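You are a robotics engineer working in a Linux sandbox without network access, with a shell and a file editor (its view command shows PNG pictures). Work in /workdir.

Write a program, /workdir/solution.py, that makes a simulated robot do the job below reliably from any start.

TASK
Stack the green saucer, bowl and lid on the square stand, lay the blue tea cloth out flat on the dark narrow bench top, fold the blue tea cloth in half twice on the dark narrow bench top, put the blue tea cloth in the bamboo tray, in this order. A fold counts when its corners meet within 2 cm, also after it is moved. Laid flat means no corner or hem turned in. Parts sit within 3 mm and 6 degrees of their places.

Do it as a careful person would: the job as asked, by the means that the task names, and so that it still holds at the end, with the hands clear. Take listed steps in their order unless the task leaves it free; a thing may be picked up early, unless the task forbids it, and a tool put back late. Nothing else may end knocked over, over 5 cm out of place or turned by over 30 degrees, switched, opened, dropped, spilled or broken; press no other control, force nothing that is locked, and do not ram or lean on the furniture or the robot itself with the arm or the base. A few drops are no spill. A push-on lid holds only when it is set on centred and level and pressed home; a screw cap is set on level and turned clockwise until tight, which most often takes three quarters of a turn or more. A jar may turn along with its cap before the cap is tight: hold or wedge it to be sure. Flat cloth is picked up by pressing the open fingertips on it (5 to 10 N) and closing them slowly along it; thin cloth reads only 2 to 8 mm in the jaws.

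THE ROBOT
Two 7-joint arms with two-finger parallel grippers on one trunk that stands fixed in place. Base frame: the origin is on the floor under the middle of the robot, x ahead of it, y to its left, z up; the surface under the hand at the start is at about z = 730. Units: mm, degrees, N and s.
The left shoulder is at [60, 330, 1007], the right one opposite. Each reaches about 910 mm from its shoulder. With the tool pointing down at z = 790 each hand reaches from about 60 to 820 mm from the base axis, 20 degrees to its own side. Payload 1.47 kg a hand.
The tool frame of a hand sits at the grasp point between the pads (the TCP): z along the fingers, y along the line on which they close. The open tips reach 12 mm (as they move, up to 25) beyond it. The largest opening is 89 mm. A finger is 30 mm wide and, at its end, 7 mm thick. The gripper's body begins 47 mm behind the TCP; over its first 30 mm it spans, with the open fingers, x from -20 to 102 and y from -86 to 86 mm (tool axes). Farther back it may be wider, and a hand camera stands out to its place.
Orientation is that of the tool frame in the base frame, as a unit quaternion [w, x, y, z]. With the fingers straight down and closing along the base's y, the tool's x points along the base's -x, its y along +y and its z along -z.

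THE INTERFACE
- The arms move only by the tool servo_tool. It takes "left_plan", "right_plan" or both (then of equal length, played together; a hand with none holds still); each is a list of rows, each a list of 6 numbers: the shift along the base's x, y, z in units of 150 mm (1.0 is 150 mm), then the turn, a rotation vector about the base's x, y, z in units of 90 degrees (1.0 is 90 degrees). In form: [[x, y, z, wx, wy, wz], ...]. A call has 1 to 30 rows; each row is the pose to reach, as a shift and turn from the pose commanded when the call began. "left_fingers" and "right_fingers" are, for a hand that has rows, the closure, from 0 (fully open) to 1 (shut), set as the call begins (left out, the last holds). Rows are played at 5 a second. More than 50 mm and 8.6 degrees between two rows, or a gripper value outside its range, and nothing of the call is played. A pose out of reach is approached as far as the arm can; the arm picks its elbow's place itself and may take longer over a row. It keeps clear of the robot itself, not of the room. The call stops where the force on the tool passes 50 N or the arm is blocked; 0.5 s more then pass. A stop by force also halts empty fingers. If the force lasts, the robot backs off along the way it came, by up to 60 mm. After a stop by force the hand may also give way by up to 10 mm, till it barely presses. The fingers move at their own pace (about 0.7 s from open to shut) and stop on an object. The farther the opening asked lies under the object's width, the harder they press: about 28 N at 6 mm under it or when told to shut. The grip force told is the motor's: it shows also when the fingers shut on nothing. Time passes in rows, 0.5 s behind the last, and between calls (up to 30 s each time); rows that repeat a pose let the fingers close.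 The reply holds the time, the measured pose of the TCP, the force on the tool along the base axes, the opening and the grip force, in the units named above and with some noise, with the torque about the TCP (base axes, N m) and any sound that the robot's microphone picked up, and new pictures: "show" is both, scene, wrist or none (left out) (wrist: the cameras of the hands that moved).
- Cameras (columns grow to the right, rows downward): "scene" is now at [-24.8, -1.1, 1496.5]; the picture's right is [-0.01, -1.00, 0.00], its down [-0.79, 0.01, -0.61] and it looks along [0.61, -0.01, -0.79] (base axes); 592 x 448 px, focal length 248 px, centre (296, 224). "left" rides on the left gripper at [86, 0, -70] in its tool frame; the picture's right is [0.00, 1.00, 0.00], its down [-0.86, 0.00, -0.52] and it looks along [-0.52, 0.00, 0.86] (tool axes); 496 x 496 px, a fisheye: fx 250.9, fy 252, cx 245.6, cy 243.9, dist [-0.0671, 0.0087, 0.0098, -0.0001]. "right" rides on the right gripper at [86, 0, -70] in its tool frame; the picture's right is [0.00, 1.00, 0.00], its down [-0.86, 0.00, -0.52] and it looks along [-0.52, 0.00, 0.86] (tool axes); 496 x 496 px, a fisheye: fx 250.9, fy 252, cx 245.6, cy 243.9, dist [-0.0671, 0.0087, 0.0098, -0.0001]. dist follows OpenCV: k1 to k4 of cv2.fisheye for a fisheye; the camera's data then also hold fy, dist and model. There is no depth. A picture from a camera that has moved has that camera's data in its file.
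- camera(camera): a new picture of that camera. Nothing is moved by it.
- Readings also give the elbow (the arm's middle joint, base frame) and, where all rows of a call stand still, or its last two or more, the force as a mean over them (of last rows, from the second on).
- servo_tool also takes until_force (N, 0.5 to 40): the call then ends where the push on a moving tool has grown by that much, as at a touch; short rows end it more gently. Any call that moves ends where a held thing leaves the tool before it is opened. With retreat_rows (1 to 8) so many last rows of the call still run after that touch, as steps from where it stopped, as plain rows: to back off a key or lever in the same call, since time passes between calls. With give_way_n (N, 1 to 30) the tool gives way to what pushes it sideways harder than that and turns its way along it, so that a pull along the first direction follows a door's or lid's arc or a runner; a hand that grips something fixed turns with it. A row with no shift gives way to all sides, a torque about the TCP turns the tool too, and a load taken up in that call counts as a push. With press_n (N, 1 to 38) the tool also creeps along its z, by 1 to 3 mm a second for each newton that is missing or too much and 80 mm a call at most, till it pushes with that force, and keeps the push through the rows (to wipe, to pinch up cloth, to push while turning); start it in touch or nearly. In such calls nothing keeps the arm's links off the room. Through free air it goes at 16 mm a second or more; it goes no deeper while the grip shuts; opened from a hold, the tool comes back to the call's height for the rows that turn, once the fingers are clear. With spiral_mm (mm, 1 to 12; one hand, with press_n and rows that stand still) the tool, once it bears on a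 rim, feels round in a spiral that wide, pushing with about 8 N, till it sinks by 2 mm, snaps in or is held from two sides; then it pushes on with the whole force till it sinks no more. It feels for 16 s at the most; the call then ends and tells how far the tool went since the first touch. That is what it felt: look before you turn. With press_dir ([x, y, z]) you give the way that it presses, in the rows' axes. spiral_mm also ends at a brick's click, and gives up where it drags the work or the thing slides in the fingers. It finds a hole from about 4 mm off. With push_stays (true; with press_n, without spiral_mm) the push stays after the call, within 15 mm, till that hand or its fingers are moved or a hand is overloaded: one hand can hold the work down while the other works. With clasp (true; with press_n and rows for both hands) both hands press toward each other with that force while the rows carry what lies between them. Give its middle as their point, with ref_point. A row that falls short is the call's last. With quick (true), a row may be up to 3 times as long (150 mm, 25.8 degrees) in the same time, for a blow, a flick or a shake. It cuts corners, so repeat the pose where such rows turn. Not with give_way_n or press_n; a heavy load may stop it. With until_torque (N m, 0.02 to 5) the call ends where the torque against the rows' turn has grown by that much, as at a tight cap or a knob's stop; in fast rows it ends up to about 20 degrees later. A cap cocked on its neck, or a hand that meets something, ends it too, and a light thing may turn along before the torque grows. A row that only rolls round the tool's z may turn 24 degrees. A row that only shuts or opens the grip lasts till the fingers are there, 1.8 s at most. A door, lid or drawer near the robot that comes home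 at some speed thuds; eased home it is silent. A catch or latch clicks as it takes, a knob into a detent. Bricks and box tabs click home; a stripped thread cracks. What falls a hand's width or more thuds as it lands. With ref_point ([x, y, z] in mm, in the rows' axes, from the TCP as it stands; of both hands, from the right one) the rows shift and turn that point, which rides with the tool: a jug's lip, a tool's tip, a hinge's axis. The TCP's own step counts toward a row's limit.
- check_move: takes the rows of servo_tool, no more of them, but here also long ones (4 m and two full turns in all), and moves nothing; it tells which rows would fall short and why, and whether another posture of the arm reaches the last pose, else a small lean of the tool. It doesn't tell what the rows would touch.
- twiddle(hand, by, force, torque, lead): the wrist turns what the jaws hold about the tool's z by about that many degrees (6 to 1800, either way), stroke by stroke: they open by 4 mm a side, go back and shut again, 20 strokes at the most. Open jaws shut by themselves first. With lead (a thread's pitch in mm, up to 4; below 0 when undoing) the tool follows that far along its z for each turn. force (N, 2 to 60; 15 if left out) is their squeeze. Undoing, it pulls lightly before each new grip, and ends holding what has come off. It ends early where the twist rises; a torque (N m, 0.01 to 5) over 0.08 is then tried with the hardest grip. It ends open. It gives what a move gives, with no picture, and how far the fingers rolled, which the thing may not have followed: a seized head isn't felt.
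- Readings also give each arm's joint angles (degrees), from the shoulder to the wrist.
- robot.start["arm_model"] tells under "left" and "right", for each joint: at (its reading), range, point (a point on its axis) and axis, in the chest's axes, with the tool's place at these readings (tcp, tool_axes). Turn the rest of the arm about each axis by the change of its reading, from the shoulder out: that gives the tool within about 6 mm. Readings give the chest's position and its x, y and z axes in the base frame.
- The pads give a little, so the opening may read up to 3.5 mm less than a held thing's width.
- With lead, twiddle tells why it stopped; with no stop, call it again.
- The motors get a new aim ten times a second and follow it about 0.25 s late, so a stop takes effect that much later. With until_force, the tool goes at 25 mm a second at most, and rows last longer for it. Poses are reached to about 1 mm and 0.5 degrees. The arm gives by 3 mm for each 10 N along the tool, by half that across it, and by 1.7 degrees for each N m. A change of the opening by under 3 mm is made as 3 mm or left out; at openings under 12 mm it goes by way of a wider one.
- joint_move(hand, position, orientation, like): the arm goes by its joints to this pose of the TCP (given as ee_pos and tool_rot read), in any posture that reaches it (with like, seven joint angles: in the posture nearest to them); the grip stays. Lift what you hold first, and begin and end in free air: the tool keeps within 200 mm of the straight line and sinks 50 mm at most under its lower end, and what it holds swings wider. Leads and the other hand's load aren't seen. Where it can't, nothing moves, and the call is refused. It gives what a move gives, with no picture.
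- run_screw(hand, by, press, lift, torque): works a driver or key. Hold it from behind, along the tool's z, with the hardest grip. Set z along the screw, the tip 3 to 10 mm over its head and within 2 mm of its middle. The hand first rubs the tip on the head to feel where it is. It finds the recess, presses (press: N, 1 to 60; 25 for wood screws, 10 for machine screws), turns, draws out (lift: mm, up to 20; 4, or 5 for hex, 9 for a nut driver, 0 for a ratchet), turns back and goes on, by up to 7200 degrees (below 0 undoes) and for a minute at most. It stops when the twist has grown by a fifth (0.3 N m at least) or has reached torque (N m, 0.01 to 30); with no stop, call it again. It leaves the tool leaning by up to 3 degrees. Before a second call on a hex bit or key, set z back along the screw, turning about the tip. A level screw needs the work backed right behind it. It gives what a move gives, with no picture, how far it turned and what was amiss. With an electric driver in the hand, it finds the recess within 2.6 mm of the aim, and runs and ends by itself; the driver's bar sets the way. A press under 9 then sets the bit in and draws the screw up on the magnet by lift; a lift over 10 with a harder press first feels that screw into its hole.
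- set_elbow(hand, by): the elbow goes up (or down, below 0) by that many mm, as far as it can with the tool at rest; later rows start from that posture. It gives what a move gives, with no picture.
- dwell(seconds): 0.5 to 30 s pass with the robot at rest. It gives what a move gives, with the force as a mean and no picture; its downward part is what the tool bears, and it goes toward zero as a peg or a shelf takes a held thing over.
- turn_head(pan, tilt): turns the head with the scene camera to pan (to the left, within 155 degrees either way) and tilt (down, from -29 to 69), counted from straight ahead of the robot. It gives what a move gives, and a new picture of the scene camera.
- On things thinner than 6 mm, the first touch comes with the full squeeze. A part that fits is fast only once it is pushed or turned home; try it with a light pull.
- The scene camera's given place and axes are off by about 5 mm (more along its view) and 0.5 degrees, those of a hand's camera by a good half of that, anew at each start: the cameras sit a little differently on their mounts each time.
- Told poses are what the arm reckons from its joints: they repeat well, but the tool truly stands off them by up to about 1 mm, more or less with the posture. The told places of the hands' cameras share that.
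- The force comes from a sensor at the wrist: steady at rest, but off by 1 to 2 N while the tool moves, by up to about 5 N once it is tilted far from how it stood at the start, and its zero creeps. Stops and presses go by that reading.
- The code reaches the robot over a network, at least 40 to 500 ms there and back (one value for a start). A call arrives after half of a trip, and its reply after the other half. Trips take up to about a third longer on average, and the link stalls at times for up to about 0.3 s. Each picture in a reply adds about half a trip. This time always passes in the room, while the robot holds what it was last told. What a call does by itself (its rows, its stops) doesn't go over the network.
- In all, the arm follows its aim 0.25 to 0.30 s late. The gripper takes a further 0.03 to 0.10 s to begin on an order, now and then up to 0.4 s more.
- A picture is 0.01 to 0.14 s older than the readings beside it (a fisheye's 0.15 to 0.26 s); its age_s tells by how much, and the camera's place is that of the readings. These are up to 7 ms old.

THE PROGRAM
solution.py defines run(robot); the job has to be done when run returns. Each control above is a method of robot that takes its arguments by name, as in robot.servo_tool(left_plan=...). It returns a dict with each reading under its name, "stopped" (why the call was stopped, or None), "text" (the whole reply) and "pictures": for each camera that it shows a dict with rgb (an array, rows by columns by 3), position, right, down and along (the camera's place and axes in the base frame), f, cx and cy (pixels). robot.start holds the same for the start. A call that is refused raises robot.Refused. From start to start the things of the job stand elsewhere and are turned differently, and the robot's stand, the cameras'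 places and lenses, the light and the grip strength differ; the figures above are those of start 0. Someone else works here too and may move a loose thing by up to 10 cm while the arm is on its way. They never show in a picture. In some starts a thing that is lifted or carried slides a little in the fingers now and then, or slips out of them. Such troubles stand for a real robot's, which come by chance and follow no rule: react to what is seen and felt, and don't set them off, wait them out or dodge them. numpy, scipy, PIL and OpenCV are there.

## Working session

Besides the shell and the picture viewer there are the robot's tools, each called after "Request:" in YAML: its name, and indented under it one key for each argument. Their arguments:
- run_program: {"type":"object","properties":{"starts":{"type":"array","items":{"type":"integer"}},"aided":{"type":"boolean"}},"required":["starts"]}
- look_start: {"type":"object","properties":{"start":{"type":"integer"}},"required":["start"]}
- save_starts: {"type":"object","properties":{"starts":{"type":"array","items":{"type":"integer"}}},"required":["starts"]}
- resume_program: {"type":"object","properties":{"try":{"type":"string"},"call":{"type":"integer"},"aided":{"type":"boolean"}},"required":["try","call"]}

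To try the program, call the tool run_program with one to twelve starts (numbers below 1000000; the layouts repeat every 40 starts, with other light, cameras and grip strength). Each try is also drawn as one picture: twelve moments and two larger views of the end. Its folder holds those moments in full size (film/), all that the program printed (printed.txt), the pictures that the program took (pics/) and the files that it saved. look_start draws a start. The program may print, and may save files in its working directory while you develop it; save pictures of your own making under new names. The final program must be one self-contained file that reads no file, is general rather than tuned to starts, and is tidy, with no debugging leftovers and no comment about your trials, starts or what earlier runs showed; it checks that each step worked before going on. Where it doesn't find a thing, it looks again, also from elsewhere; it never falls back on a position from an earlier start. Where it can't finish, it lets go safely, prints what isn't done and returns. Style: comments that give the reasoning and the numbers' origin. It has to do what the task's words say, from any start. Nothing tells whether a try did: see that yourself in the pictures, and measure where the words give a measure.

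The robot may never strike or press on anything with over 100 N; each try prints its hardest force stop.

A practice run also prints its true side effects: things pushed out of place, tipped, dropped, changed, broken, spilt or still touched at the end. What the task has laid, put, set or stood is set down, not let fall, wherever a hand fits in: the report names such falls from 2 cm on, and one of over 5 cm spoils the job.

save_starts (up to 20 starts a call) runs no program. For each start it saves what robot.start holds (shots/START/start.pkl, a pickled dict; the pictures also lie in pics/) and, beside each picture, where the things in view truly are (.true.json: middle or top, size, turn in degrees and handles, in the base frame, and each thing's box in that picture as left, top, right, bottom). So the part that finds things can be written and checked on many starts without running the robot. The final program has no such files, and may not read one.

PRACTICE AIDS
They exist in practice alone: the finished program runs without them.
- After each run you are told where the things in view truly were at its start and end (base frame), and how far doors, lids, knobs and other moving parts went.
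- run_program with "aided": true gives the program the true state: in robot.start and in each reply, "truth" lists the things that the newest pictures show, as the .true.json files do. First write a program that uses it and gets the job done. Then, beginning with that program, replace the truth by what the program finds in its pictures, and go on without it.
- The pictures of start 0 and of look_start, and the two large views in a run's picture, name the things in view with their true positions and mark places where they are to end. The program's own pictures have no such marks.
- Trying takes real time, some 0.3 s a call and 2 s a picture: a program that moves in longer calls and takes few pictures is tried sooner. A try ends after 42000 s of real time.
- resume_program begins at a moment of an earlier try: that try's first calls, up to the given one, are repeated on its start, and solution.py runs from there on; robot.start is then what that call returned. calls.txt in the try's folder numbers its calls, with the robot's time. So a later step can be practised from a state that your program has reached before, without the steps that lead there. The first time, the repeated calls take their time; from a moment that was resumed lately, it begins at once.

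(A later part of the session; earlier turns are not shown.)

```bash
cd /workdir; cat src/h_spread.py
```

```text
# ---------------------------------------------------------------- laying the cloth flat

class Grip(NamedTuple):
    """Where to pinch a corner, and the direction in which the hem to be held up leaves it."""
    place: np.ndarray
    hem: float


class Spreader:
    """Holds the cloth up by two neighbouring corners, draws it onto the bench over the front edge and smooths it.

    The edge straightens the hem that hangs free. If a grip was not at a real
    corner, the cloth still ends more open than it was, and the next round does better.
    """

    ALONG = 17.0        # from the corner to the pinch along the hem: half a finger's width
    FLAP = 50.0         # from the hem to the pinch: long enough to be laid out and then pressed on
    MARGIN = 12.0       # from the bench's front edge to the flat cloth
    SPAN = CLOTH - 2 * ALONG - 3

    def __init__(self, hands):
        self.hands, self.bench, self.arms = hands, hands.bench, hands.arms
        self.tried = []     # tips that have been pinched; if a place comes up again, that try led nowhere
        self.pulls = 0      # since the cloth was last laid

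    def grip_at(self, corner, side, inset):
        hem = corner.sides[side]
        inward = hem[::-1] * ([-1, 1] if side == 0 else [1, -1])
        along = self.ALONG + 2 + inset * max(corner.sides[0] @ corner.sides[1], 0)
        return Grip(corner.place + along * hem + (inset + 2) * inward, bearing(hem))

    def pairs(self, cloth, turned):
        """Pairs of tips, the likeliest to be neighbouring corners first: their worth, the tips and the hem's length."""
        tips, pairs = cloth.tips(), []
        for a in tips:
            for b in tips:
                span, arc = norm(a.place - b.place), (b.arc - a.arc) % len(cloth.outline)
                across = unit(bearing(b.place - a.place))[1]
                # A pair on the near side would leave its flap lying on top of the cloth.
                if not (115 < span < FULL + 15 and arc < len(cloth.outline) / 2 + 30 and across > -0.5):
                    continue
                # The stripes cross the hem between a striped and a plain corner, and run along that between like ones.
                matching = (a.crossed == 0, b.crossed == 1) == (a.striped != b.striped,) * 2
                worth = a.likeness + b.likeness + 0.3 * matching + 0.4 * np.exp(-((arc - CLOTH) / 50) ** 2) + span / 1000
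                # A fault that the last lay left at the far hem only falls out once that corner hangs free.
                worth -= 0.5 * (turned and across > 0.7) + 0.3 * min(self.stale(a), self.stale(b))
                real = matching and min(a.likeness, b.likeness) > 0.55
                pairs.append((worth, a, b, CLOTH if real else min(arc + 5, CLOTH)))
        return sorted(pairs, key=lambda pair: -pair[0])

    def stale(self, tip):
        return sum(norm(tip.place - place) < 10 for place in self.tried)

    def options(self, hand, grip):
        """The best few ways to take a grip: their worth, the pose, and the yaw at which the hem then runs along y."""
        end = (self.bench.edge + CLOTH - self.FLAP, np.mean(self.hands.lane()) + SIDE[hand] * self.SPAN / 2)
        turn = wrap(-90 * SIDE[hand] - grip.hem)
        found = []
        for square_on in (90 * SIDE[hand] - turn, 270 * SIDE[hand] - turn):
            for skew in (0, -10, 10, -20, 20):
                for lean in (0, 11):    # toward the other hand, which keeps the wrists apart
                    p = within_reach(hand, pose(grip.place, BENCH_Z, square_on + skew, lean * unit(grip.hem)))
                    room = min(self.hands.room(hand, p, PINCH_OPENING),
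                               self.bench.room(hand, pose(end, BENCH_Z + 20, p[3] + turn), PINCH_OPENING))
                    found.append((3 * min(room - 8, 0) - norm(p[4:]) ** 2 / 20 - abs(skew) / 4, p, p[3] + turn))
        return sorted(found, key=lambda option: -option[0])[:14]

    def plan(self, a, b, inset):
        """The best way to take two tips: how awkward it is, the poses, and the yaws at which the hem runs along y."""
        plans = []
        for left in self.options("left", self.grip_at(b, 1, inset)):
            for right in self.options("right", self.grip_at(a, 0, inset)):
                worths, poses, yaws = (dict(zip(HANDS, column)) for column in zip(left, right))
                # The robot blocks its arms at some 40 mm from each other.
                crowded = max(42 - apart(poses, dict.fromkeys(HANDS, PINCH_OPENING)), 0)
                plans.append((2 * crowded - sum(worths.values()), poses, yaws))
        return min(plans, key=lambda plan: plan[0])

    def middle(self):
        """The place where both hands have the most room and reach."""
        return np.array([self.bench.edge + 145, np.mean(self.hands.lane())])

    def fetch(self, cloth):
        """Slide the whole heap to the middle."""
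        hands, goal = self.hands, self.middle()
        inner = cloth.outline.mean(0)
        hand = min(HANDS, key=lambda hand: norm(inner - SHOULDER[hand]))
        lean = lean_to_reach(hand, inner)
        yaw = self.bench.best_yaw(hand, lambda yaw: [pose(xy, BENCH_Z, yaw, lean) for xy in (inner, goal)],
                                  90 * SIDE[hand], gap=40)
        dprint('  fetch', (goal - cloth.middle).round())  # DEV
        self.bench.park(OTHER[hand])
        hands.touch({hand: pose(inner, BENCH_Z + 8, yaw, lean)}, 40, 4)
        hands.slide({hand: goal - cloth.middle}, 4)
        hands.expected = goal

    def pull_apart(self, poses, yaws, length):
        """Press on two tips and draw the hem between them straight, along x or y. That makes room for two pinches."""
        across, centre = (poses["left"] - poses["right"])[:2], (poses["left"] + poses["right"])[:2] / 2
        heading = 90 * round(bearing(across) % 360 / 90) % 360
        along, outward = unit(heading), unit(heading - 90)
        # Neither tip may move toward the rest of the cloth: pushed, it would buckle.
        out = min((centre - self.middle()) @ outward + abs(across @ outward) / 2 + 5, 125)
        centre = self.middle() + out * outward + [15 * abs(along[0]), 0]
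        dprint('  pull', *(p[[0, 1, 3]].round() for p in poses.values()), 'to %.0f' % length)  # DEV
        self.hands.touch(poses, 0, 4)
        self.hands.slide({hand: centre + SIDE[hand] * (length / 2 - self.ALONG - 2) * along - p[:2] for hand, p in poses.items()},
                         4, {hand: yaws[hand] + heading - 90 - p[3] for hand, p in poses.items()}, step=6)

    def hold_up(self, yaws):
        """Lift the pinched corners till the cloth hangs free, swing them into line with y and stretch the hem."""
        hands, start, top = self.hands, dict(self.arms.at), BENCH_Z + CLOTH
        across, middle = (start["left"] - start["right"])[:2], (start["left"] + start["right"])[:2] / 2
        span, lane = min(norm(across), self.SPAN), np.mean(hands.lane())

        def line(share, x, z, span):
            heading = bearing(across) + share * wrap(90 - bearing(across))
            centre = np.array([x, middle[1] + share * (lane - middle[1])])
            return {hand: within_reach(hand, pose(centre + SIDE[hand] * span / 2 * unit(heading), z,
                                                  start[hand][3] + share * (yaws[hand] - start[hand][3]),
                                                  -SIDE[hand] * splay(span) * unit(heading))) for hand in HANDS}

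        x = min(middle[0], self.bench.edge + 150)
        stops = [line(0, middle[0], BENCH_Z + 100, span), line(0, x, top - 30, span)]
        stops += [line(share, x, top, span) for share in (0.33, 0.67, 1)]
        hands.move({hand: [stop[hand] for stop in stops] for hand in HANDS}, step=25, hold=1)
        # Points that are nearer to each other than two corners come taut sooner.
        self.arms.move({hand: [p] for hand, p in line(1, x, top, self.SPAN).items()}, step=2.5, until_force=3)
        dev_state('taut')  # DEV
        hands.check_held(HANDS)

    def lay(self):
        hands, hanging = self.hands, CLOTH - self.FLAP
        hands.follow([(-15, hanging + 50, 0)], step=25, hold=3)
        hands.follow([(-15, hanging - 45, 0), (90, 115, 0), (hanging - 2, self.FLAP + 2, 0)], step=20)
        # Backing off a little as the flap comes down lays it out ahead; going on would roll it under.
        hands.follow([(hanging - 2, self.FLAP - 8, 0), (hanging - 22, 22, 0)], step=7, hold=1)
        self.arms.stay(HANDS, 4, gap=30)
        hands.withdraw(HANDS)
        hands.expected = np.array([self.bench.edge + 125, np.mean(hands.lane())])

    def smooth(self, cloth):
        """Draw out the pleat that `lay` leaves, by the far hem. The rest of the cloth's weight holds against it."""
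        ahead, left = unit(cloth.yaw), unit(cloth.yaw + 90)
        inward = max(self.bench.edge + self.MARGIN + 5 - cloth.corners[:, 0].min(), 0)
        poses, shifts = {}, {}
        for hand, corner, depth in zip(HANDS, cloth.corners[[2, 1]], cloth.depths):
            offsets = cloth.outline - corner
            hem = offsets[(np.abs(offsets @ left + SIDE[hand] * 24) < 10) & (offsets @ ahead > -40)]
            place = corner - SIDE[hand] * 24 * left + ((np.median(hem @ ahead) if len(hem) else 0) - 17) * ahead
            shifts[hand] = (max(FLAT - depth + 4, 0) + inward) * ahead + 1.5 * SIDE[hand] * left
            poses[hand] = pose(place, BENCH_Z, LAYING_YAW[hand] + cloth.yaw, lean_to_reach(hand, place + shifts[hand]))
        self.hands.touch(poses, 0, 3, cloth)
        self.hands.slide(shifts, 3)
        self.hands.expected = cloth.middle + np.mean(list(shifts.values()), axis=0) / 2

    def press_diagonal(self, cloth, insets):
        """Press on two opposite corners, {index: how far in}. Returns each hand's corner and the way out over it."""
        corners = dict(zip(HANDS, sorted(insets, key=lambda i: -cloth.corners[i][1])))
        ways = {hand: unit(bearing(cloth.corners[i] - cloth.corners[i - 2])) for hand, i in corners.items()}
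        self.hands.touch({hand: pose(cloth.corners[i] - insets[i] * ways[hand], BENCH_Z, LAYING_YAW[hand],
                                     lean_to_reach(hand, cloth.corners[i])) for hand, i in corners.items()}, 0, 4, cloth)
        return corners, ways

    def square_up(self, cloth):
        """Stretch the shorter diagonal: that takes out wrinkles, and a cloth that lies skewed doesn't fold true."""
        first = np.argmin(cloth.diagonals)
        ways = self.press_diagonal(cloth, {first: 35, first + 2: 35})[1]
        # It springs back by about 3 mm at each end.
        pull = max(np.ptp(cloth.diagonals), FULL * np.sqrt(2) - 2 - cloth.diagonals[first]) / 2 + 3
        self.hands.slide({hand: pull * ways[hand] for hand in HANDS}, 4, step=1.5)

    def corner_heights(self, cloth):
        """How far the corners stand up, from their shift between two views. In one view they may well look flat."""
        bench, tips = self.bench, []
        x = np.clip(cloth.middle[0], bench.edge + 120, bench.wall - 260)
        for side in (1, -1):
            view = bench.look("left", (x + 120 * side, cloth.middle[1]), 950, LAYING_YAW["left"])
            outline = (find_cloth(view, bench.wall) or cloth).outline
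            tips.append(outline[(outline @ unit(cloth.yaw + np.arange(225, 585, 90))).argmax(0)])
        return norm(tips[0] - tips[1]) * (view.place[2] - BENCH_Z) / 240

    def stroke(self, cloth, corner):
        """Stroke a corner that stands up outward and press it down, while the other hand holds the cloth."""
        corners, ways = self.press_diagonal(cloth, {corner: 65, (corner + 2) % 4: 35})
        hand = min(corners, key=lambda hand: corners[hand] != corner)
        skimming = raised(self.arms.at[hand], 2.5)
        self.hands.move({hand: [skimming, skimming + [*(52 * ways[hand]), 0, 0, 0, 0]]}, step=6)
        self.hands.press([hand], 5)
        self.hands.withdraw(HANDS)

    def relay(self, cloth, turned):
        """Do the next thing toward laying the cloth anew by its likeliest corners. Returns whether it was laid."""
        if np.abs(cloth.middle - self.middle()).max() > 50:
            return self.fetch(cloth)
        pairs = self.pairs(cloth, turned)[:5]
        dprint('pairs', ' '.join('%.2f(%.1f %.1f %.0f/%.0f)' % (w, a.likeness, b.likeness, norm(a.place - b.place), L) for w, a, b, L in pairs))  # DEV
        for _, a, b, length in pairs:
            if self.pulls < 2 and norm(a.place - b.place) < length - 18:
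                awkward, poses, yaws = self.plan(a, b, 16)
                if awkward < 45:
                    self.pulls += 1
                    return self.pull_apart(poses, yaws, length)
            awkward, poses, yaws = self.plan(a, b, self.FLAP)
            dprint('   awkward %.0f' % awkward)  # DEV
            if awkward < 30:
                dprint('  take', *(p[[0, 1, 3, 4, 5]].round() for p in poses.values()))  # DEV
                self.tried += [a.place, b.place]
                self.pulls = 0
                self.hands.pinch(poses)
                self.hold_up(yaws)
                self.lay()
                return True
        return self.shake_out(cloth)

    def shake_out(self, cloth):
        """Where two hands find no hold, lift the cloth by one tip and let it down again: that shows other corners."""
        options = [(tip.likeness + worth / 30 - 0.3 * self.stale(tip), tip.place, hand, p)
                   for tip in cloth.tips() for side in (0, 1) for hand in HANDS
                   for worth, p, _ in self.options(hand, self.grip_at(tip, side, 35))[:1]]
        if not options:
            return self.fetch(cloth)
        _, place, hand, p = max(options, key=lambda option: option[0])
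        self.tried.append(place)
        self.pulls = 0
        dprint('  shake', hand, p[[0, 1, 3]].round())  # DEV
        self.bench.park(OTHER[hand])
        self.hands.pinch({hand: p})
        self.hands.trail(hand)
        return True

    def improve(self, cloth):
        """Do the next thing for a cloth that lies open, but for a pleat, wrinkles or a raised corner.

        Returns whether there was nothing to do."""
        if cloth.depths.min() < FLAT - 12 or cloth.corners[:, 0].min() < self.bench.edge + self.MARGIN:
            self.smooth(cloth)
        elif not cloth.is_flat() or np.ptp(cloth.diagonals) > 4.5:
            self.square_up(cloth)
        else:
            heights = self.corner_heights(cloth)
            dprint('   heights', heights.round())  # DEV
            if heights.max() < 12:
                return True
            self.stroke(cloth, heights.argmax())
        return False

    def spread(self):
        """Returns the cloth once it is seen to lie flat and square."""
        touches = lays = 0
        for _ in range(30):
            cloth = self.hands.see("left")
            lies_open = (cloth.dent < 16 and np.abs(cloth.widths - FLAT).max() < 16 and abs(cloth.yaw) < 20
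                         and cloth.depths.min() > 170)
            try:
                if lies_open and touches < 7:
                    touches += 1
                    if self.improve(cloth):
                        return cloth
                else:
                    if lays == MAXLAYS: raise Failed('dev bound')  # DEV
                    touches = 0
                    lays += bool(self.relay(cloth, turned=lays > 0 and cloth.dent < 30))
            except Disturbed as trouble:
                print(f"Spreading the cloth: {trouble}; looking again.")
                dprint('  !!', trouble)  # DEV
                self.hands.let_go()
        raise Failed("the cloth could not be laid flat")
```

```bash
cd /workdir; cat src/i_fold.py src/j_job.py src/z_log.py dev/full.py dev/s1.py
```

```text
# ---------------------------------------------------------------- folding and putting away

def pad_pose(xy, z, gap, toward, lean, yaw):
    """The pose that has the edge of the lower pad at a place and height, the fingers leaning toward a bearing."""
    reach, rise = gap / 2 * unit(lean) + short_by(gap) * unit(lean - 90)
    return pose(xy + reach * unit(toward), BENCH_Z + z + rise, toward + yaw, lean * unit(toward))


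class Folder:
    """Folds the flat cloth twice and puts it in the tray.

    A pinched pleat shifts two layers against each other, so once the cloth is
    doubled, it is only slid whole or taken by its faces.
    """

    HAND = "right"      # for what one hand does: the tray is on its side
    OVERHANG = 13.0     # enough for a pad to get under; at 25 mm the end droops

    def __init__(self, hands):
        self.hands, self.bench, self.arms = hands, hands.bench, hands.arms
        self.fold_side = 180.0  # the bearing toward which the last fold faces

    def persist(self, cloth, z, act, can_act, done):
        """Act on the cloth and look at it again, till it is seen to be done."""
        for _ in range(9):
            try:
                act(cloth)
            except Disturbed as trouble:
                print(f"Folding the cloth: {trouble}; looking again.")
                dprint('  !!', trouble)  # DEV
                self.hands.let_go()
            cloth = self.hands.see(self.HAND, BENCH_Z + z)
            if done(cloth):
                return cloth
            if not can_act(cloth):
                break
        raise Spoilt

    def first_fold(self, flat):
        return self.persist(flat, 2, self.halve, Cloth.is_flat, Cloth.is_halved)

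    def second_fold(self, strip):
        return self.persist(strip, 3, self.quarter, Cloth.is_halved, Cloth.is_quartered)

    def store(self, packet):
        return self.persist(packet, 6, self.bring_to_tray, Cloth.is_quartered, self.in_tray)

    def halve(self, cloth):
        """Lift the cloth by the middles of two sides, so that its own weight brings the halves together."""
        hands = self.hands
        near_right, far_right, far_left, near_left = cloth.corners
        ends = {"left": (near_left + far_left) / 2, "right": (near_right + far_right) / 2}
        across = bearing(ends["left"] - ends["right"])
        poses = {hand: within_reach(hand, pose(end - SIDE[hand] * 20 * unit(across), BENCH_Z, LAYING_YAW[hand] + across - 90))
                 for hand, end in ends.items()}
        span, lane = norm((poses["left"] - poses["right"])[:2]), np.mean(hands.lane())
        hands.pinch(poses, cloth)
        hands.move({hand: [raised(self.arms.at[hand], 100),
                           within_reach(hand, pose((cloth.middle[0] - 30, lane + SIDE[hand] * (span / 2 - 1)),
                                                   BENCH_Z + HALF + 30, LAYING_YAW[hand]))] for hand in HANDS}, step=20, hold=1)
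        dev_state('up')  # DEV
        hands.check_held(HANDS)
        # Draw the hanging halves over the front edge, and let go with the fingers trailing so that the fold lies down.
        hands.follow([(-10, 165, 0)], step=20, hold=2)
        hands.follow([(-10, 87, 0), (50, 53, 0), (110, 30, -17), (172, 13, -35)], step=20, hold=1)
        dev_state('drawn')  # DEV
        self.arms.stay(HANDS, 3, gap=27)
        hands.follow([(200, 48, -35), (170, 130, 0)], step=30)
        hands.expected = np.array([self.bench.edge + 115, lane])

    def turn(self, cloth, middle, by, to, yaw):
        """Turn a folded cloth under two pressing fingertips to a multiple of 90 degrees, and bring its middle to a place."""
        lean = max((lean_to_reach(self.HAND, xy) for xy in (middle, to)), key=norm)
        self.hands.touch({self.HAND: pose(middle, BENCH_Z + 4, yaw + cloth.yaw, lean)}, 70, 5, cloth)
        # The cloth lags behind the fingers by about a twentieth.
        self.fold_side += by
        self.hands.slide({self.HAND: to - middle}, 5, {self.HAND: 1.05 * (by - cloth.yaw)})
        self.hands.expected = np.asarray(to)

    def quarter(self, strip):
        """Lay the strip along x with its near end a little over the front edge; once it lies so, fold it."""
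        x = find_edge(strip.view, self.bench.edge) - self.OVERHANG + HALF
        middle = strip.corners[1:3].mean(0) - HALF * unit(strip.yaw)
        dprint('   over %.1f yaw %.1f' % (x - middle[0] + self.OVERHANG, strip.yaw))  # DEV
        right, left = self.hands.lane()
        if strip.widths.mean() > strip.depths.mean():
            self.turn(strip, strip.corners.mean(0), -90, (x, (right + left) / 2 - 10), -180)
        elif abs(middle[0] - x) > 3 or abs(strip.yaw) > 3.5:
            self.turn(strip, middle, 0, (x, np.clip(middle[1], right + 90, left - 120)), -270)
        else:
            self.fold_over(strip)

    def fold_over(self, strip):
        """Take the overhanging end by its faces, and carry it over to the other end."""
        hand, hands, arms = self.HAND, self.hands, self.arms
        far, ahead = strip.corners[1:3].mean(0), strip.yaw
        near = far - FULL * unit(ahead)

        def at(along, z, gap, lean):
            return within_reach(hand, pad_pose(near + along * unit(ahead), z, gap, ahead, lean, -90))

        # The lean brings one pad below the bench's top while the other is still above it. Where the bench is near
        # the robot's body, there is only room to lean less and to close higher up.
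        lean, closing = (np.interp(self.bench.edge, (205, 255), ends) for ends in ((14, 28), (18, 3)))
        gap, slope = 86, np.tan(np.radians(lean))
        below = max(5 - gap * unit(lean)[1], -22)
        if self.bench.travel(hand, at(-9 - 50 * slope, 60, gap, lean), z=820, gap=gap):
            raise Disturbed("the hand did not get to the front edge")
        if not strip.shows_in(self.bench.picture(hand)):
            raise Disturbed("the cloth was moved")
        arms.go(hand, at(-9, 10, gap, lean), at(-12 + (10 - below) * slope, below, gap, lean), step=8, hold=1)
        arms.go(hand, at((2 - below) * slope + 1, below, gap, lean), step=3, until_force=3)
        under = (arms.measured(hand)[:2] - at(0, 0, gap, lean)[:2]) @ unit(ahead) - 1
        depth = min(under / unit(lean)[1], 2 - below)   # the end sticks to the pad where it first meets it
        hands.move({hand: [at(under, below, gap, lean), at(under + 2, 2, gap, lean), at(21, closing, gap, lean)]}, step=6, hold=1)
        dev_state('up%.0f' % under); self.bench.picture(hand)  # DEV
        # The jaws are quicker than the arm: closed in one go, the lower pad would push the end over.
        for gap in np.linspace(gap, 14, 6)[1:]:
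            arms.go(hand, at(21, closing, gap, lean), gap=gap, hold=1)
        arms.stay([hand], 3, gap=0)
        dev_state('shut'); self.bench.picture(hand)  # DEV
        hands.check_held([hand])
        radius = HALF - depth - 4
        arc = [at(HALF - radius * unit(angle)[0], radius * unit(angle)[1], 0, 30 - angle / 4) for angle in range(30, 170, 20)]
        # The inner layer has the shorter way round the fold and ends 10 mm farther: stop short by half of that.
        hands.move({hand: arc + [at(FULL - depth - 5, 12, 0, -10)]}, step=13, hold=1)
        dev_state('over')  # DEV
        arms.stay([hand], 3, gap=40)
        hands.withdraw([hand])
        hands.expected, self.fold_side = far - HALF / 2 * unit(ahead), 180.0

    def out_of_tray(self, packet):
        """How far the packet reaches beyond the tray's inside, whose rim is 5 mm thick."""
        tray = self.bench.tray
        return np.abs((packet.outline - tray.place[:2]) @ unit(tray.yaw + np.array([0, 90]))).max() - TRAY_WIDTH / 2 + 5

    def in_tray(self, packet):
        self.bench.locate_tray()
        dprint('   out of tray %.0f' % self.out_of_tray(packet))  # DEV
        return packet.is_quartered() and self.out_of_tray(packet) < 1

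    def bring_to_tray(self, packet):
        """Turn the packet till its fold faces the tray from a hand's width off; once it lies so, trail it in."""
        tray, middle = self.bench.tray, packet.corners.mean(0)
        goal = np.array([tray.place[0], self.hands.lane()[0] + HALF / 2 + 70])
        by = wrap(270 - self.fold_side)
        if middle[1] < self.hands.lane()[0]:
            self.turn(packet, middle, 0, tray.place[:2], -270)
        elif by or abs(packet.yaw) > 10 or np.abs(middle - goal).max() > 22:
            self.turn(packet, middle, by, goal, -180 - by)
        else:
            self.trail_in(packet)

    def trail_in(self, packet):
        """Take the last fold by its two faces and trail the packet over the tray's rim."""
        hand, hands, arms, tray = self.HAND, self.hands, self.arms, self.bench.tray.place
        near_right, far_right = packet.corners[:2]
        fold, back = (near_right + far_right) / 2, bearing(far_right - near_right) + 90

        def at(xy, z, gap, back=90, lean=35):
            return within_reach(hand, pad_pose(np.asarray(xy), z, gap, back, lean, -270))

        def beside(by, z, gap=40):
            return at(fold + by * unit(back), z, gap, back)

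        if self.bench.travel(hand, beside(-12, 60), z=820, gap=40):
            raise Disturbed("the hand did not get to the fold")
        if not packet.shows_in(self.bench.picture(hand)):
            raise Disturbed("the cloth was moved")
        hands.move({hand: [beside(-12, 10)]}, step=20, hold=1)
        arms.go(hand, beside(-12, -2), step=3, until_force=2)
        floor = arms.measured(hand)[2] - beside(0, 0)[2] + 1
        # The rounded fold rides up the pad.
        hands.move({hand: [beside(-12, floor), beside(16, floor), beside(24, floor + 8)]}, step=6, hold=1)
        hands.move({hand: [beside(24, floor + 8, 0)]}, step=10, gap=0, hold=3)
        dev_state('shut')  # DEV
        hands.check_held([hand])
        rim, end = hands.lane()[0], tray[:2] - [0, 63]
        stops = [(rim + 45, 38), (rim - 30, 38), (rim - 100, 26), (end[1], 16)]
        hands.move({hand: [at((tray[0], y), z, 0) for y, z in stops]}, step=12, hold=1)
        dev_state('in')  # DEV
        hands.move({hand: [at(end, 16, 24)]}, gap=24, hold=2)
        hands.move({hand: [at(end - [0, 25], 40, 24), at(end, 130, 24, lean=0)]}, step=15)
        hands.expected = tray[:2]


# ---------------------------------------------------------------- the job

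class Job:
    """The steps in their order, and which of them are still to do."""

    STEPS = ("stack the tea set", "lay the cloth flat", "fold the cloth twice", "put the cloth in the tray")
    LANE = 298.0    # the cloth's side, and what it may lie off the middle or askew

    def __init__(self, robot):
        self.bench = Bench(robot)
        self.stacker, self.hands = Stacker(self.bench), ClothHands(self.bench)
        self.left_to_do = list(self.STEPS)
        self.stand_was = None   # where the stand has to be put back

    def stack(self):
        self.bench.survey()
        for part in PARTS:
            self.stacker.stack(part)
        self.left_to_do = list(self.STEPS[1:])

    def make_room(self):
        missing = self.LANE - np.ptp(self.hands.lane())
        if missing > 0:
            if self.stand_was is None:
                self.stand_was = self.bench.stand.place[:2]
            self.bench.park("right")
            self.stacker.make_room(missing + 20)

    def do_cloth(self):
        for _ in range(3):
            self.left_to_do = list(self.STEPS[1:])
            self.make_room()
            folder = Folder(self.hands)
            try:
                flat = Spreader(self.hands).spread()
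                self.left_to_do.pop(0)
                packet = folder.second_fold(folder.first_fold(flat))
                self.left_to_do.pop(0)
                self.bench.locate_tray()
                folder.store(packet)
                self.left_to_do.pop(0)
                return
            except Spoilt:
                print("The folds are not neat; laying the cloth flat again.")
                dprint('  !! SPOILT'); raise Failed('dev bound')  # DEV
        raise Failed("the cloth's folds did not come out neat")

    def clear_up(self):
        """Put the stand back if it was in the way, and take the hands off the bench."""
        self.bench.park("right")
        if self.stand_was is not None:
            self.stacker.locate_stand()
            if not self.stacker.push_stand(self.stand_was):
                self.left_to_do.append("put the stand back")
        self.bench.park("left")


def run(robot):
    job = Job(robot)
    try:
        job.stack()
        job.do_cloth()
        job.clear_up()
    except (Failed, robot.Refused) as trouble:
        print(f"Stopping: {trouble}.")
        job.hands.let_go()
    print("Not done: " + "; ".join(job.left_to_do) + "." if job.left_to_do else "The job is done.")


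# ================= development only =================
import pickle, time as _time
LOG = []
def truth(rep):
    t = rep.get('truth') or []
    if isinstance(t, dict): t = t.get('things', t)
    return {x['name']: x for x in t}
TRUE = {}
class Spy:
    def __init__(s, robot):
        s._r = robot; s.start = robot.start; s.Refused = robot.Refused; s.n = 0; s.state = dict(robot.start)
        TRUE.update(truth(robot.start))
    def __getattr__(s, name):
        f = getattr(s._r, name)
        def g(**kw):
            if BEN[0] is not None: STATES[s.n]=snapshot(BEN[0])
            rep = f(**kw); s.n += 1
            s.state.update({k: v for k, v in rep.items() if k != 'pictures'})
            TRUE.update(truth(rep))
            bad = [l for l in rep.get('text', '').split('\n') if 'out of reach' in l]
            if name != 'check_move' and (rep.get('stopped') or bad) and 'as was asked' not in str(rep.get('stopped')): dprint('   [%d] %s' % (s.n, str(rep.get('stopped') or bad[0])[:170]))
            if rep.get('pictures'):
                LOG.append(dict(n=s.n, tag=TAG[0], pictures=rep['pictures'], truth=truth(rep), state={k: v for k, v in s.state.items() if k.startswith(('left_', 'right_', 'clock'))}))
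            return rep
        return g
TAG = ['']
BEN=[None]; STATES={}
def snapshot(B):
    return dict(wall=B.wall,offset={h:list(v) for h,v in B.offset.items()},stand=B.stand and [list(B.stand.place),B.stand.yaw],tray=B.tray and [list(B.tray.place),B.tray.yaw],at={h:list(v) for h,v in B.arms.at.items()})
def save_log():
    if BEN[0] is not None: STATES[SPY[0].n]=snapshot(BEN[0])
    pickle.dump(LOG, open('log.pkl', 'wb')); pickle.dump(STATES, open('states.pkl','wb'))
NAME={'green saucer':'green saucer','bowl':'brewing bowl','lid':'brewing bowl lid'}
def _tr(part):
    t=TRUE.get(NAME[part.name]); return t and np.array(t['centre'],float)-[0,0,part.height/2]
def dev_pick(part,seen,support):
    t=_tr(part)
    if t is not None and (support<.6 or norm(seen-t)>2.5): dprint('   hover err',np.round(seen-t,1),'%.2f'%support)
_ST=[0]
def dev_stand(place,support):
    t=TRUE.get('square brewing stand')
    if t: _ST[0]=place[:2]-t['centre'][:2]
    if support<.35 or norm(np.atleast_1d(_ST[0]))>2: dprint('   stand err',np.round(_ST[0],1),'%.2f'%support)
def dev_hand(part,foot,tilt,support,yaw,slid):
    t=_tr(part); o=''
    if t is not None:
        e=foot-t; e[:2]-=_ST[0]; o='rel err along %.1f across %.1f z %.1f'%(e[:2]@unit(yaw),e[:2]@unit(yaw+90),e[2])
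    dprint('   HAND',part.name,o,'tilt %.1f %.2f'%(tilt,support),'slid',np.round(slid,1))

_DF=[None]
def dprint(*a):
    if _DF[0] is None: _DF[0]=open('dev.txt','w')
    print(*a,file=_DF[0],flush=True)
np.set_printoptions(precision=1,suppress=True,linewidth=200)
SPY=[None]
def tc(): return TRUE.get('blue tea cloth')
def dev_state(tag,extra=''):
    s=SPY[0].state; c=tc(); o=''
    if c:
        C=np.array(c['own_corners']); o=' '.join('%.0f,%.0f,%.0f'%(p[0],p[1],p[2]-730) for p in C)+' top%.0f op%.2f'%(c['top_z']-730,c['lies_open'])
        D=sorted(norm(C[i]-C[j]) for i in range(4) for j in range(i))
        if D[0]>150: o+=' L '+' '.join('%.0f'%v for v in norm(C-np.roll(C,-1,0)))+' D %.0f %.0f'%(norm(C[0]-C[2]),norm(C[1]-C[3]))
        if D[1]<60: o+=' PAIRS %.0f %.0f'%(D[0],D[1]) if D[5]>100 else ' SPREAD %.1f'%D[5]
    dprint(' #%d %-7s gap %.1f %.1f |'%(SPY[0].n,tag,s['left_finger_gap'],s['right_finger_gap']),o,extra)
def dev_cloth(cloth):
    LOG[-1]['offset']=cloth.view.place-np.array(cloth.view.picture['position']); LOG[-1]['see']=cloth.z
    dev_state('see'+('' if cloth.whole else '-cut'),'| d %.0f %.0f w %.0f %.0f dent %.1f'%(*cloth.depths,*cloth.widths,cloth.dent))
def quick_survey(robot):
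    robot=Spy(robot); SPY[0]=robot
    B=Bench(robot); TAG[0]='survey'; BEN[0]=B
    B.search_part=lambda p: None; B.search_part=lambda p: np.zeros(3)
    if STATE:
        robot.n=STATE['n']; B.wall=STATE['wall']; B.offset={h:np.array(v) for h,v in STATE['offset'].items()}
        B.stand,B.tray=(Square(np.array(STATE[k][0]),STATE[k][1]) for k in('stand','tray')); B.arms.at={h:np.array(v) for h,v in STATE['at'].items()}
    else: B.survey()
    B.parts={p:B.stand.place+[0,0,p.seat] for p in PARTS}
    dprint('edge %.0f'%B.edge,'offset',B.offset,'calls',robot.n); TAG[0]='cloth'
    return robot,B

STAGES=[False]
def dev_stage(hands):
    if STAGES[0]: dev_state('stage',' '.join('F%.0f'%SPY[0].state[h+'_contact_force'][2] for h in hands))
def dev_stack():
    try: return 'stack '+' '.join('%.1f/%s'%(norm(np.subtract(TRUE[n]['centre'],TRUE['square brewing stand']['centre'])[:2]),TRUE[n]['tilt']) for n in NAME.values())
    except KeyError: return ''
MAXLAYS=4
import os as _os
STARTNO=int(_os.getcwd().split('start')[-1]) if 'start' in _os.getcwd() else 0
_run=run
def run(robot):
    t0=_time.time()
    robot=Spy(robot); SPY[0]=robot
    J0=Job.stack
    def stack(self):
        B=BEN[0]=self.bench
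        if STATE:
            robot.n=STATE['n']; B.wall=STATE['wall']; B.offset={h:np.array(v) for h,v in STATE['offset'].items()}
            B.stand,B.tray=(Square(np.array(STATE[k][0]),STATE[k][1]) for k in('stand','tray')); B.arms.at={h:np.array(v) for h,v in STATE['at'].items()}
            B.parts={p:B.stand.place+[0,0,p.seat] for p in PARTS}; self.stacker.stacked=list(PARTS)
        else: J0(self)
        dprint('STACKED #%d edge %.0f lane %.0f %.0f'%(robot.n,B.edge,*self.hands.lane()), dev_stack())
    Job.stack=stack
    try: _run(robot)
    finally:
        dev_state('END',dev_stack()+' real %.0f'%(_time.time()-t0)); save_log()
MAXLAYS=3
def run(robot):
    t0=_time.time()
    robot,B=quick_survey(robot)
    H=ClothHands(B); S=Spreader(H)
    dprint('STACKED #%d edge %.0f lane %.0f %.0f'%(robot.n,B.edge,*H.lane()))
    try: S.spread(); print('flat')
    except (Failed,Disturbed) as e: print('FAILED',e)
    finally: dev_state('END','real %.0f'%(_time.time()-t0)); save_log()
```

```bash
cd /workdir; cat src/f_stack.py src/c_find.py
```

```text
# ---------------------------------------------------------------- stacking

class Stacker:
    """Stacks the parts with the left hand, on whose side they stand."""

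    HAND = "left"
    CENTRED = 2.4       # of the 3 mm allowed; the rest is left for the measurement's error
    LEVEL = 4.0         # of the 6 degrees allowed
    PAST = 68.0         # with the TCP so far past the stand's middle, the camera sees it beside the held part

    def __init__(self, bench):
        self.bench = bench
        self.arms = bench.arms
        self.stacked = []
        self.in_hand = None     # the held part's foot in the tool frame
        self.grip = None        # the pose at which it was gripped

    def holds(self, part):
        return abs(self.arms.gap(self.HAND) - part.grip_width) < 4.5

    @staticmethod
    def gripping(part, place, yaw, lean):
        """The pose at which the hand holds a part whose foot is at `place`."""
        p = pose(place, place[2] + part.grip_height, yaw, lean)
        p[:3] += TIP * axes_of(p)[:, 2]
        return p

    def carrying(self, foot, yaw):
        """The pose that brings the held part's foot to this place. Only want of reach tilts it."""
        turn = yaw - self.grip[3]
        lean = self.grip[4:] @ [unit(turn), unit(turn + 90)]
        p = within_reach(self.HAND, pose(foot, foot[2], yaw, lean))
        p[:3] += foot - (tcp_of(p) + axes_of(p) @ self.in_hand)
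        return p

    def pick_up(self, part):
        """Grip the part where it is seen from just above. Returns whether it is held."""
        bench, arms, hand = self.bench, self.arms, self.HAND
        place, opening = bench.parts[part], min(part.grip_width + 22, MAX_GAP)
        # The part stays level only if the hand keeps its lean, so lean enough for both ends of the way.
        lean = max((lean_to_reach(hand, p[:2], 790) for p in (place, bench.stand.place)), key=norm)
        # A lean about the line of the jaws keeps them at one height.
        liked = bearing(lean) + 15 if norm(lean) > 2 else 90
        yaw = bench.best_yaw(hand, lambda yaw: [self.gripping(part, place, yaw, lean)], liked, gap=opening, ignore=part)
        bench.travel(hand, raised(self.gripping(part, place, yaw, lean), 75), gap=opening)
        view = bench.picture(hand)
        seen, support = view.fit(part.outline, place, 12)
        if support < 0.6:
            seen, _, support = view.fit_tilted(part.outline, place)
        dev_pick(part, seen, support)  # DEV
        if support < 0.5:
            return False
        bench.parts[part] = seen
        self.grip = self.gripping(part, seen, yaw, lean)
        self.in_hand = (seen - tcp_of(self.grip)) @ axes_of(self.grip)
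        arms.go(hand, raised(self.grip, 38))
        if not arms.go(hand, self.grip, step=10, until_force=8):
            # It may have been moved while the hand came down.
            now, _, support = bench.picture(hand).fit_tilted(part.outline, seen)
            if support > 0.4 and norm((now - seen)[:2]) < 8:
                # 6 mm under its width is the full grip; shut further, empty fingers would grow down into the bench.
                arms.stay([hand], 4, gap=max(part.grip_width - 9, 12))
                if self.holds(part):
                    return True
        self.let_go(part)
        return False

    def open(self, part):
        self.arms.stay([self.HAND], 4, gap=min(part.grip_width + 22, MAX_GAP))

    def let_go(self, part):
        self.open(part)
        self.arms.go(self.HAND, within_reach(self.HAND, raised(self.arms.at[self.HAND], 60)))

    def clearance(self, part, start, end):
        """The lowest height of the held part's foot that clears all that stands along a way."""
        way = np.linspace(start[:2], end[:2], 30)
        things = [(self.bench.stand.place, STAND_WIDTH / np.sqrt(2), STAND_HEIGHT)] + [
            (place, other.radius, other.height) for other, place in self.bench.parts.items() if other is not part]
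        return 12 + max([BENCH_Z] + [place[2] + height for place, radius, height in things
                                     if norm(way - place[:2]).min() < radius + part.radius + 30])

    def carry(self, part, xy, liked):
        """Bring the held part over a place, as low as each leg of the way allows: if it slips, it falls little."""
        bench, hand = self.bench, self.HAND
        start = self.arms.at[hand][:2]
        z = self.clearance(part, xy, xy)
        yaw = bench.best_yaw(hand, lambda yaw: [self.carrying(np.append(xy, z), yaw)], liked,
                             gap=part.grip_width, ignore=part)
        way = np.linspace(start, xy, 20)
        last_low = [p for p in way[1:] if self.clearance(part, start, p) < z - 20][-1:]
        for p in last_low:
            target = self.carrying(np.append(p, self.clearance(part, start, p)), self.arms.at[hand][3])
            if bench.room(hand, target, part.grip_width, part) > 10:
                bench.travel(hand, target, z=target[2], step=25)
        if self.holds(part):
            z = self.clearance(part, self.arms.at[hand], xy)
            target = self.carrying(np.append(xy, z), yaw)
            bench.travel(hand, target, z=target[2], step=25)
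        return z, yaw

    def lower(self, part, foot, yaw):
        """Lower the held part until it touches. Returns how far above `foot` that was."""
        self.arms.go(self.HAND, self.carrying(foot + [0, 0, 11], yaw), step=20, hold=1)
        self.arms.go(self.HAND, self.carrying(foot - [0, 0, 8], yaw), step=1.2, until_force=3)
        self.bench.parts[part] = foot
        return self.arms.at[self.HAND][2] - self.carrying(foot, yaw)[2]

    def sees_stand(self, view):
        """Whether the stand is about where it was; notes its exact place."""
        stand = self.bench.stand
        place, support = view.fit(square(STAND_WIDTH, stand.yaw, STAND_HEIGHT), stand.place, 9)
        if support > 0.25 and not self.stacked:
            # The bare recess is a sharper mark than the sides.
            place = max((place, support), view.fit(stand_outline(stand.yaw), place, 2), key=lambda fit: fit[1])[0]
        dev_stand(place, support)  # DEV
        if support > 0.25:
            self.follow_stand(Square(place, stand.yaw))
        return support > 0.25

    def follow_stand(self, stand):
        for part in self.stacked:
            self.bench.parts[part] = self.bench.parts[part] + stand.place - self.bench.stand.place
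        self.bench.stand = stand

    def locate_stand(self):
        """Find the stand anew. Once its recess is covered, the topmost part leads to it."""
        bench = self.bench

        def find(view):
            if not self.stacked:
                return find_stand(view, bench.wall)
            top = self.stacked[-1]
            place, support = view.fit(top.outline, bench.stand.place + [0, 0, top.seat], 115)
            sides = fit_square(view, lambda yaw: square(STAND_WIDTH, yaw, STAND_HEIGHT), place, np.arange(0, 90, 2.0), 3)
            return best_of([sides], 0.25) if support > 0.5 else None

        self.follow_stand(bench.search(self.HAND, "stand", find, bench.stand.place))

    def under(self):
        """The places on which the next part has to be centred: the stand and the part below."""
        return [self.bench.stand.place] + [self.bench.parts[part] for part in self.stacked[-1:]]

    def set_down(self, part, spare_place):
        """Put the held part on its seat. Returns whether it sank into it."""
        bench, arms, hand = self.bench, self.arms, self.HAND
        for _ in range(3):
            z, yaw = self.carry(part, bench.stand.place[:2] + self.PAST * unit(90), 90)
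            if not self.holds(part):
                return False
            view = bench.picture(hand)
            if self.sees_stand(view):
                break
            self.locate_stand()
        else:
            raise Failed("the stand could not be made out from close by")

        # The part may have slid in the fingers. Measured in one picture with its seat, the camera's errors cancel.
        now = arms.measured(hand)
        foot, tilt, support = view.fit_tilted(part.outline, tcp_of(now) + axes_of(now) @ self.in_hand)
        dev_hand(part, foot, tilt, support, yaw, (foot - tcp_of(now)) @ axes_of(now) - self.in_hand)  # DEV
        if support > 0.45:
            self.in_hand = (foot - tcp_of(now)) @ axes_of(now) + [part.lip, 0, 0]
            if tilt > self.LEVEL + 1:
                # The grip keeps a tilt; on the bare bench the part rights itself.
                self.lower(part, spare_place, self.carry(part, spare_place[:2], yaw)[1])
                return False

        seat = np.append(np.mean(self.under(), axis=0)[:2], BENCH_Z + part.seat)
        arms.go(hand, self.carrying(np.append(seat[:2], z), yaw), step=20)
        if not self.holds(part):
            return False
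        high = self.lower(part, seat, yaw)
        dprint('   down %.1f' % high)  # DEV
        if high < 3:
            return True
        # It bears on the rim of its 5 mm deep recess, which has 1.5 mm of play: circle lightly till it drops in.
        radii = np.concatenate([np.linspace(1, 3, 12), np.linspace(3, 0, 6)])
        arms.go(hand, *[arms.at[hand] + [*(r * unit(60 * i)), 0, 0, 0, 0] for i, r in enumerate(radii)], press_n=2.5)
        self.open(part)
        bench.parts[part], tilt, support = bench.picture(hand).fit_tilted(part.outline, seat)
        dprint('   tilt %.1f %.2f' % (tilt, support))  # DEV
        return support > 0.4 and tilt < self.LEVEL

    def centred(self, part):
        """Whether the part sits in the middle, seen from straight above where heights don't distort."""
        bench = self.bench
        view = bench.look(self.HAND, bench.stand.place, 850, 90, ahead=0)
        if not self.sees_stand(view):
            return False
        place, support = view.fit(part.outline, bench.stand.place + [0, 0, part.seat], 8)
        dprint('   check', np.round(place - bench.stand.place, 1), round(support, 2))  # DEV
        bench.parts[part] = place
        return support > 0.5 and all(norm((place - other)[:2]) < self.CENTRED for other in self.under())

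    def stack(self, part):
        bench, spare_place = self.bench, None
        for _ in range(8):
            if self.pick_up(part):
                if spare_place is None:
                    spare_place = np.append(bench.parts[part][:2], BENCH_Z)
                seated = self.set_down(part, spare_place)
                self.let_go(part)
                if seated and self.centred(part):
                    self.stacked.append(part)
                    return
            bench.parts[part] = bench.search_part(part)
        raise Failed(f"the {part.name} could not be centred on the stand")

    def push_heading(self, wanted):
        """The way square to the stand's side that is best to push on, and the nearest way to `wanted` that it can go.

        It doesn't turn as long as the push through its middle passes between the two fingertips.
        """
        square_on = wanted + wrap(self.bench.stand.yaw - wanted, 90)
        return square_on, square_on + np.clip(wanted - square_on, -25, 25)

    def push_stand(self, goal):
        """Slide the stand with its stack to a place. Returns whether it got there."""
        bench, arms, hand, gap = self.bench, self.arms, self.HAND, 85
        for _ in range(3):
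            way = goal - bench.stand.place[:2]
            if norm(way) < 15:
                break
            yaw, heading = self.push_heading(bearing(way) % 360)
            touching = bench.stand.place[:2] - (STAND_WIDTH / 2 + 15) * unit(yaw)     # 15: half a finger's width
            ends = touching - 8 * unit(yaw), touching, touching + (way @ unit(heading)) * unit(heading)
            lean = max((lean_to_reach(hand, xy) for xy in ends), key=norm)
            start, *stops = (pose(xy, BENCH_Z + 5 - short_by(gap), yaw, lean) for xy in ends)
            if not (bench.travel(hand, raised(start, 30), gap=gap) or arms.go(hand, start, step=5, until_force=5)):
                arms.go(hand, *stops, step=5, until_force=15)
            self.follow_stand(Square(bench.stand.place + [*(arms.at[hand][:2] - touching), 0], yaw))
            back = arms.at[hand] - [*(10 * unit(yaw)), 0, 0, 0, 0]
            arms.go(hand, back, within_reach(hand, raised(back, 130)), step=20)
            self.locate_stand()
            dprint('   pushed', (bench.stand.place[:2] - goal).round(), round(bench.stand.yaw % 90))  # DEV
        return norm(goal - bench.stand.place[:2]) < 25

    def make_room(self, by):
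        """Move the stand away from the tray; if it can't go straight, rather toward the bench's middle."""
        place = self.bench.stand.place[:2]
        heading = self.push_heading(90 + 10 * np.sign(place[0] - self.bench.edge - BENCH_DEPTH / 2))[1]
        self.push_stand(place + by * unit(heading) / unit(heading)[1])


# ---------------------------------------------------------------- finding the rigid things

class Part(NamedTuple):
    """A round part. Heights count from its foot."""
    name: str
    rings: tuple        # (radius, height) of the circles that show from above, the widest first
    height: float
    red: tuple          # range of its glaze's ln(R/G); the bench has about +0.2
    grip_height: float  # of the TCP: the pads on the rim or the knob, the fingertips off the seat
    grip_width: float
    seat: float         # of its foot above the bench, once it is stacked
    lip: float          # seen aslant in the fingers, its thick lip makes it look this much too far away

    @property
    def radius(self):
        return self.rings[0][0]

    @property
    def outline(self):
        return joined(*(circle(*ring) for ring in self.rings))


PARTS = (Part("green saucer", ((40.2, 18.5), (34.3, 18.5), (18.2, 10)), 19, (-0.7, -0.33), 23.5, 80, 9, 0.9),
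         Part("bowl", ((36.2, 47), (27.3, 39.5)), 47, (-0.32, -0.08), 40, 72, 14, 1.8),
         Part("lid", ((30.2, 2), (9, 24.5)), 26, (-0.55, -0.2), 42, 18, 54, 0.4))
STAND_WIDTH, STAND_HEIGHT, RECESS_RADIUS = 120.0, 14.0, 24.0
TRAY_WIDTH, TRAY_HEIGHT, TRAY_FLOOR = 190.0, 18.0, 5.0


class Square(NamedTuple):
    """Where the stand or the tray is: the middle of its foot, and its yaw."""
    place: np.ndarray
    yaw: float


def stand_outline(yaw):
    return joined(square(STAND_WIDTH, yaw, STAND_HEIGHT), circle(RECESS_RADIUS, STAND_HEIGHT))


def tray_outline(yaw):
    return square(TRAY_WIDTH, yaw, TRAY_HEIGHT)


def find_wall(view):
    """The x at which the bench's brown ends at the grey wall, or None."""
    xs = np.arange(50.0, 1200.0)
    points = np.stack(np.meshgrid(xs, view.place[1] + np.arange(-80, 81, 4), [BENCH_Z], indexing="ij"), -1)
    brown = np.cumsum((view.sample(view.red - view.blue, points) > 0.15).mean(axis=(1, 2)))
    ends = np.arange(int(BENCH_DEPTH), len(xs) - 30)
    before = (brown[ends] - brown[ends - int(BENCH_DEPTH)]) / BENCH_DEPTH
    behind = (brown[ends + 30] - brown[ends]) / 30
    best = np.argmax(before - behind)
    return xs[ends[best]] if before[best] - behind[best] > 0.45 else None


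def find_edge(view, near):
    """The x of the bench's front edge, seen from above the bench wherever nothing lies across it; else `near`."""
    xs = near + np.arange(-25, 25, 0.5)
    points = at_height(np.stack(np.meshgrid(xs, view.place[1] + np.arange(-150, 151, 3), indexing="ij"), -1), BENCH_Z)
    warm = view.sample(view.red - view.blue, points)
    bare = view.sees(points).all(0) & (warm[-16:].min(0) > 0.15) & (np.abs(warm[:16]).max(0) < 0.15)
    if bare.sum() < 10:
        return near
    profile = warm[:, bare].mean(1)
    return xs[np.argmax(profile > (profile[:16].mean() + profile[-16:].mean()) / 2)]


def bench_points(view, wall, z, step):
    """A grid at height z under the camera, and which of its points are over the bench and in view."""
    points = at_height(grid((wall - BENCH_DEPTH / 2, view.place[1]), 320, step), z)
    return points, view.sees(points) & (np.abs(points[..., 0] - wall + BENCH_DEPTH / 2) < BENCH_DEPTH / 2)


def blobs(mask, points, least, most):
    """The points of each patch whose area lies in this range."""
    cell = (points[1, 0, 0] - points[0, 0, 0]) ** 2
    labels, count = ndimage.label(ndimage.binary_fill_holes(ndimage.binary_opening(mask)))
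    areas = np.bincount(labels.ravel()) * cell
    return [points[labels == i] for i in range(1, count + 1) if least < areas[i] < most]


def fit_square(view, outline_at, near, yaws, within):
    """The best Square near a place, of these yaws and then refined, and its support."""
    places = at_height(grid(near, within, 1.5).reshape(-1, 2), BENCH_Z)
    supports = np.array([view.support(outline_at(yaw), places) for yaw in yaws])
    yaw, place = (values[i] for values, i in zip((yaws, places), np.unravel_index(supports.argmax(), supports.shape)))
    change, support = climb(lambda c: view.support(outline_at(yaw + c[2]), place + [c[0], c[1], 0]), [1.0, 1.0, 1.0])
    return Square(place + [change[0], change[1], 0], yaw + change[2]), support


def find_stand(view, wall):
    """The stand's wood is much like the bench's, so it is found by its recess and then by its sides."""
    points, free = bench_points(view, wall, BENCH_Z, 2.0)
    free &= view.sample(view.red - view.blue, points + [0, 0, STAND_HEIGHT]) > 0.3
    rings = np.zeros(free.shape)
    rings[free] = view.support(tuple(part[::2] for part in circle(RECESS_RADIUS, STAND_HEIGHT)), points[free])
    peaks = np.flatnonzero((rings == ndimage.maximum_filter(rings, 15)) & (rings > 0.12))
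    fits = [fit_square(view, stand_outline, points.reshape(-1, 3)[i], np.arange(0, 90, 2.0), 1.5)
            for i in peaks[np.argsort(-rings.flat[peaks])[:4]]]
    return best_of(fits, 0.3)


def find_tray(view, wall):
    """The tray is a square patch of wood that is much brighter and yellower than the bench."""
    points, free = bench_points(view, wall, BENCH_Z + TRAY_HEIGHT, 2.0)
    yellow = view.sample(view.light - 2 * view.blue, points)
    fits = []
    for patch in blobs(free & (yellow > np.percentile(yellow[free], 30) + 0.4), points, 12000, 45000):
        centre, _, yaw = cv2.minAreaRect(patch[:, :2].astype(np.float32))
        fits.append(fit_square(view, tray_outline, centre, yaw + np.arange(-2, 2.1), 6))
    return best_of(fits, 0.45)


def glazed(view, part, place):
    """Whether the part's green is seen at this place."""
    inside = place + np.vstack([circle(share * part.radius, part.rings[0][1])[0] for share in (0.5, 0.7)])
    return view.sees(inside).all() and part.red[0] < np.median(view.sample(view.red, inside)) < part.red[1]


def find_part(view, wall, part, stand):
    """Where a part's foot is, or None: on the bench, or else on the stand, where it may sit askew."""
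    points, free = bench_points(view, wall, BENCH_Z + part.rings[0][1], 2.0)
    green = free & (view.sample(view.red, points) < -0.02) & (view.sample(view.blue, points) < 0.02)
    area = np.pi * part.radius ** 2
    fits = [view.fit(part.outline, np.append(patch.mean(0)[:2], BENCH_Z), 16)
            for patch in blobs(green, points, 0.35 * area, 1.7 * area)]
    # A part's own outline has a support of 0.63 or more, and that of another part seldom over 0.55.
    found = best_of([fit for fit in fits if glazed(view, part, fit[0]) and norm(fit[0] - stand) > 70], 0.55)
    if found is None:
        starts = (view.fit(part.outline, stand + [0, 0, z], 60)[0] for z in (part.seat, STAND_HEIGHT))
        fits = [view.fit_tilted(part.outline, start)[::2] for start in starts]
        found = best_of([fit for fit in fits if glazed(view, part, fit[0]) and fit[0][2] > BENCH_Z + 3], 0.55)
    return found


def best_of(fits, least):
    found, support = max(fits, key=lambda fit: fit[1], default=(None, 0))
    return found if support > least else None
```

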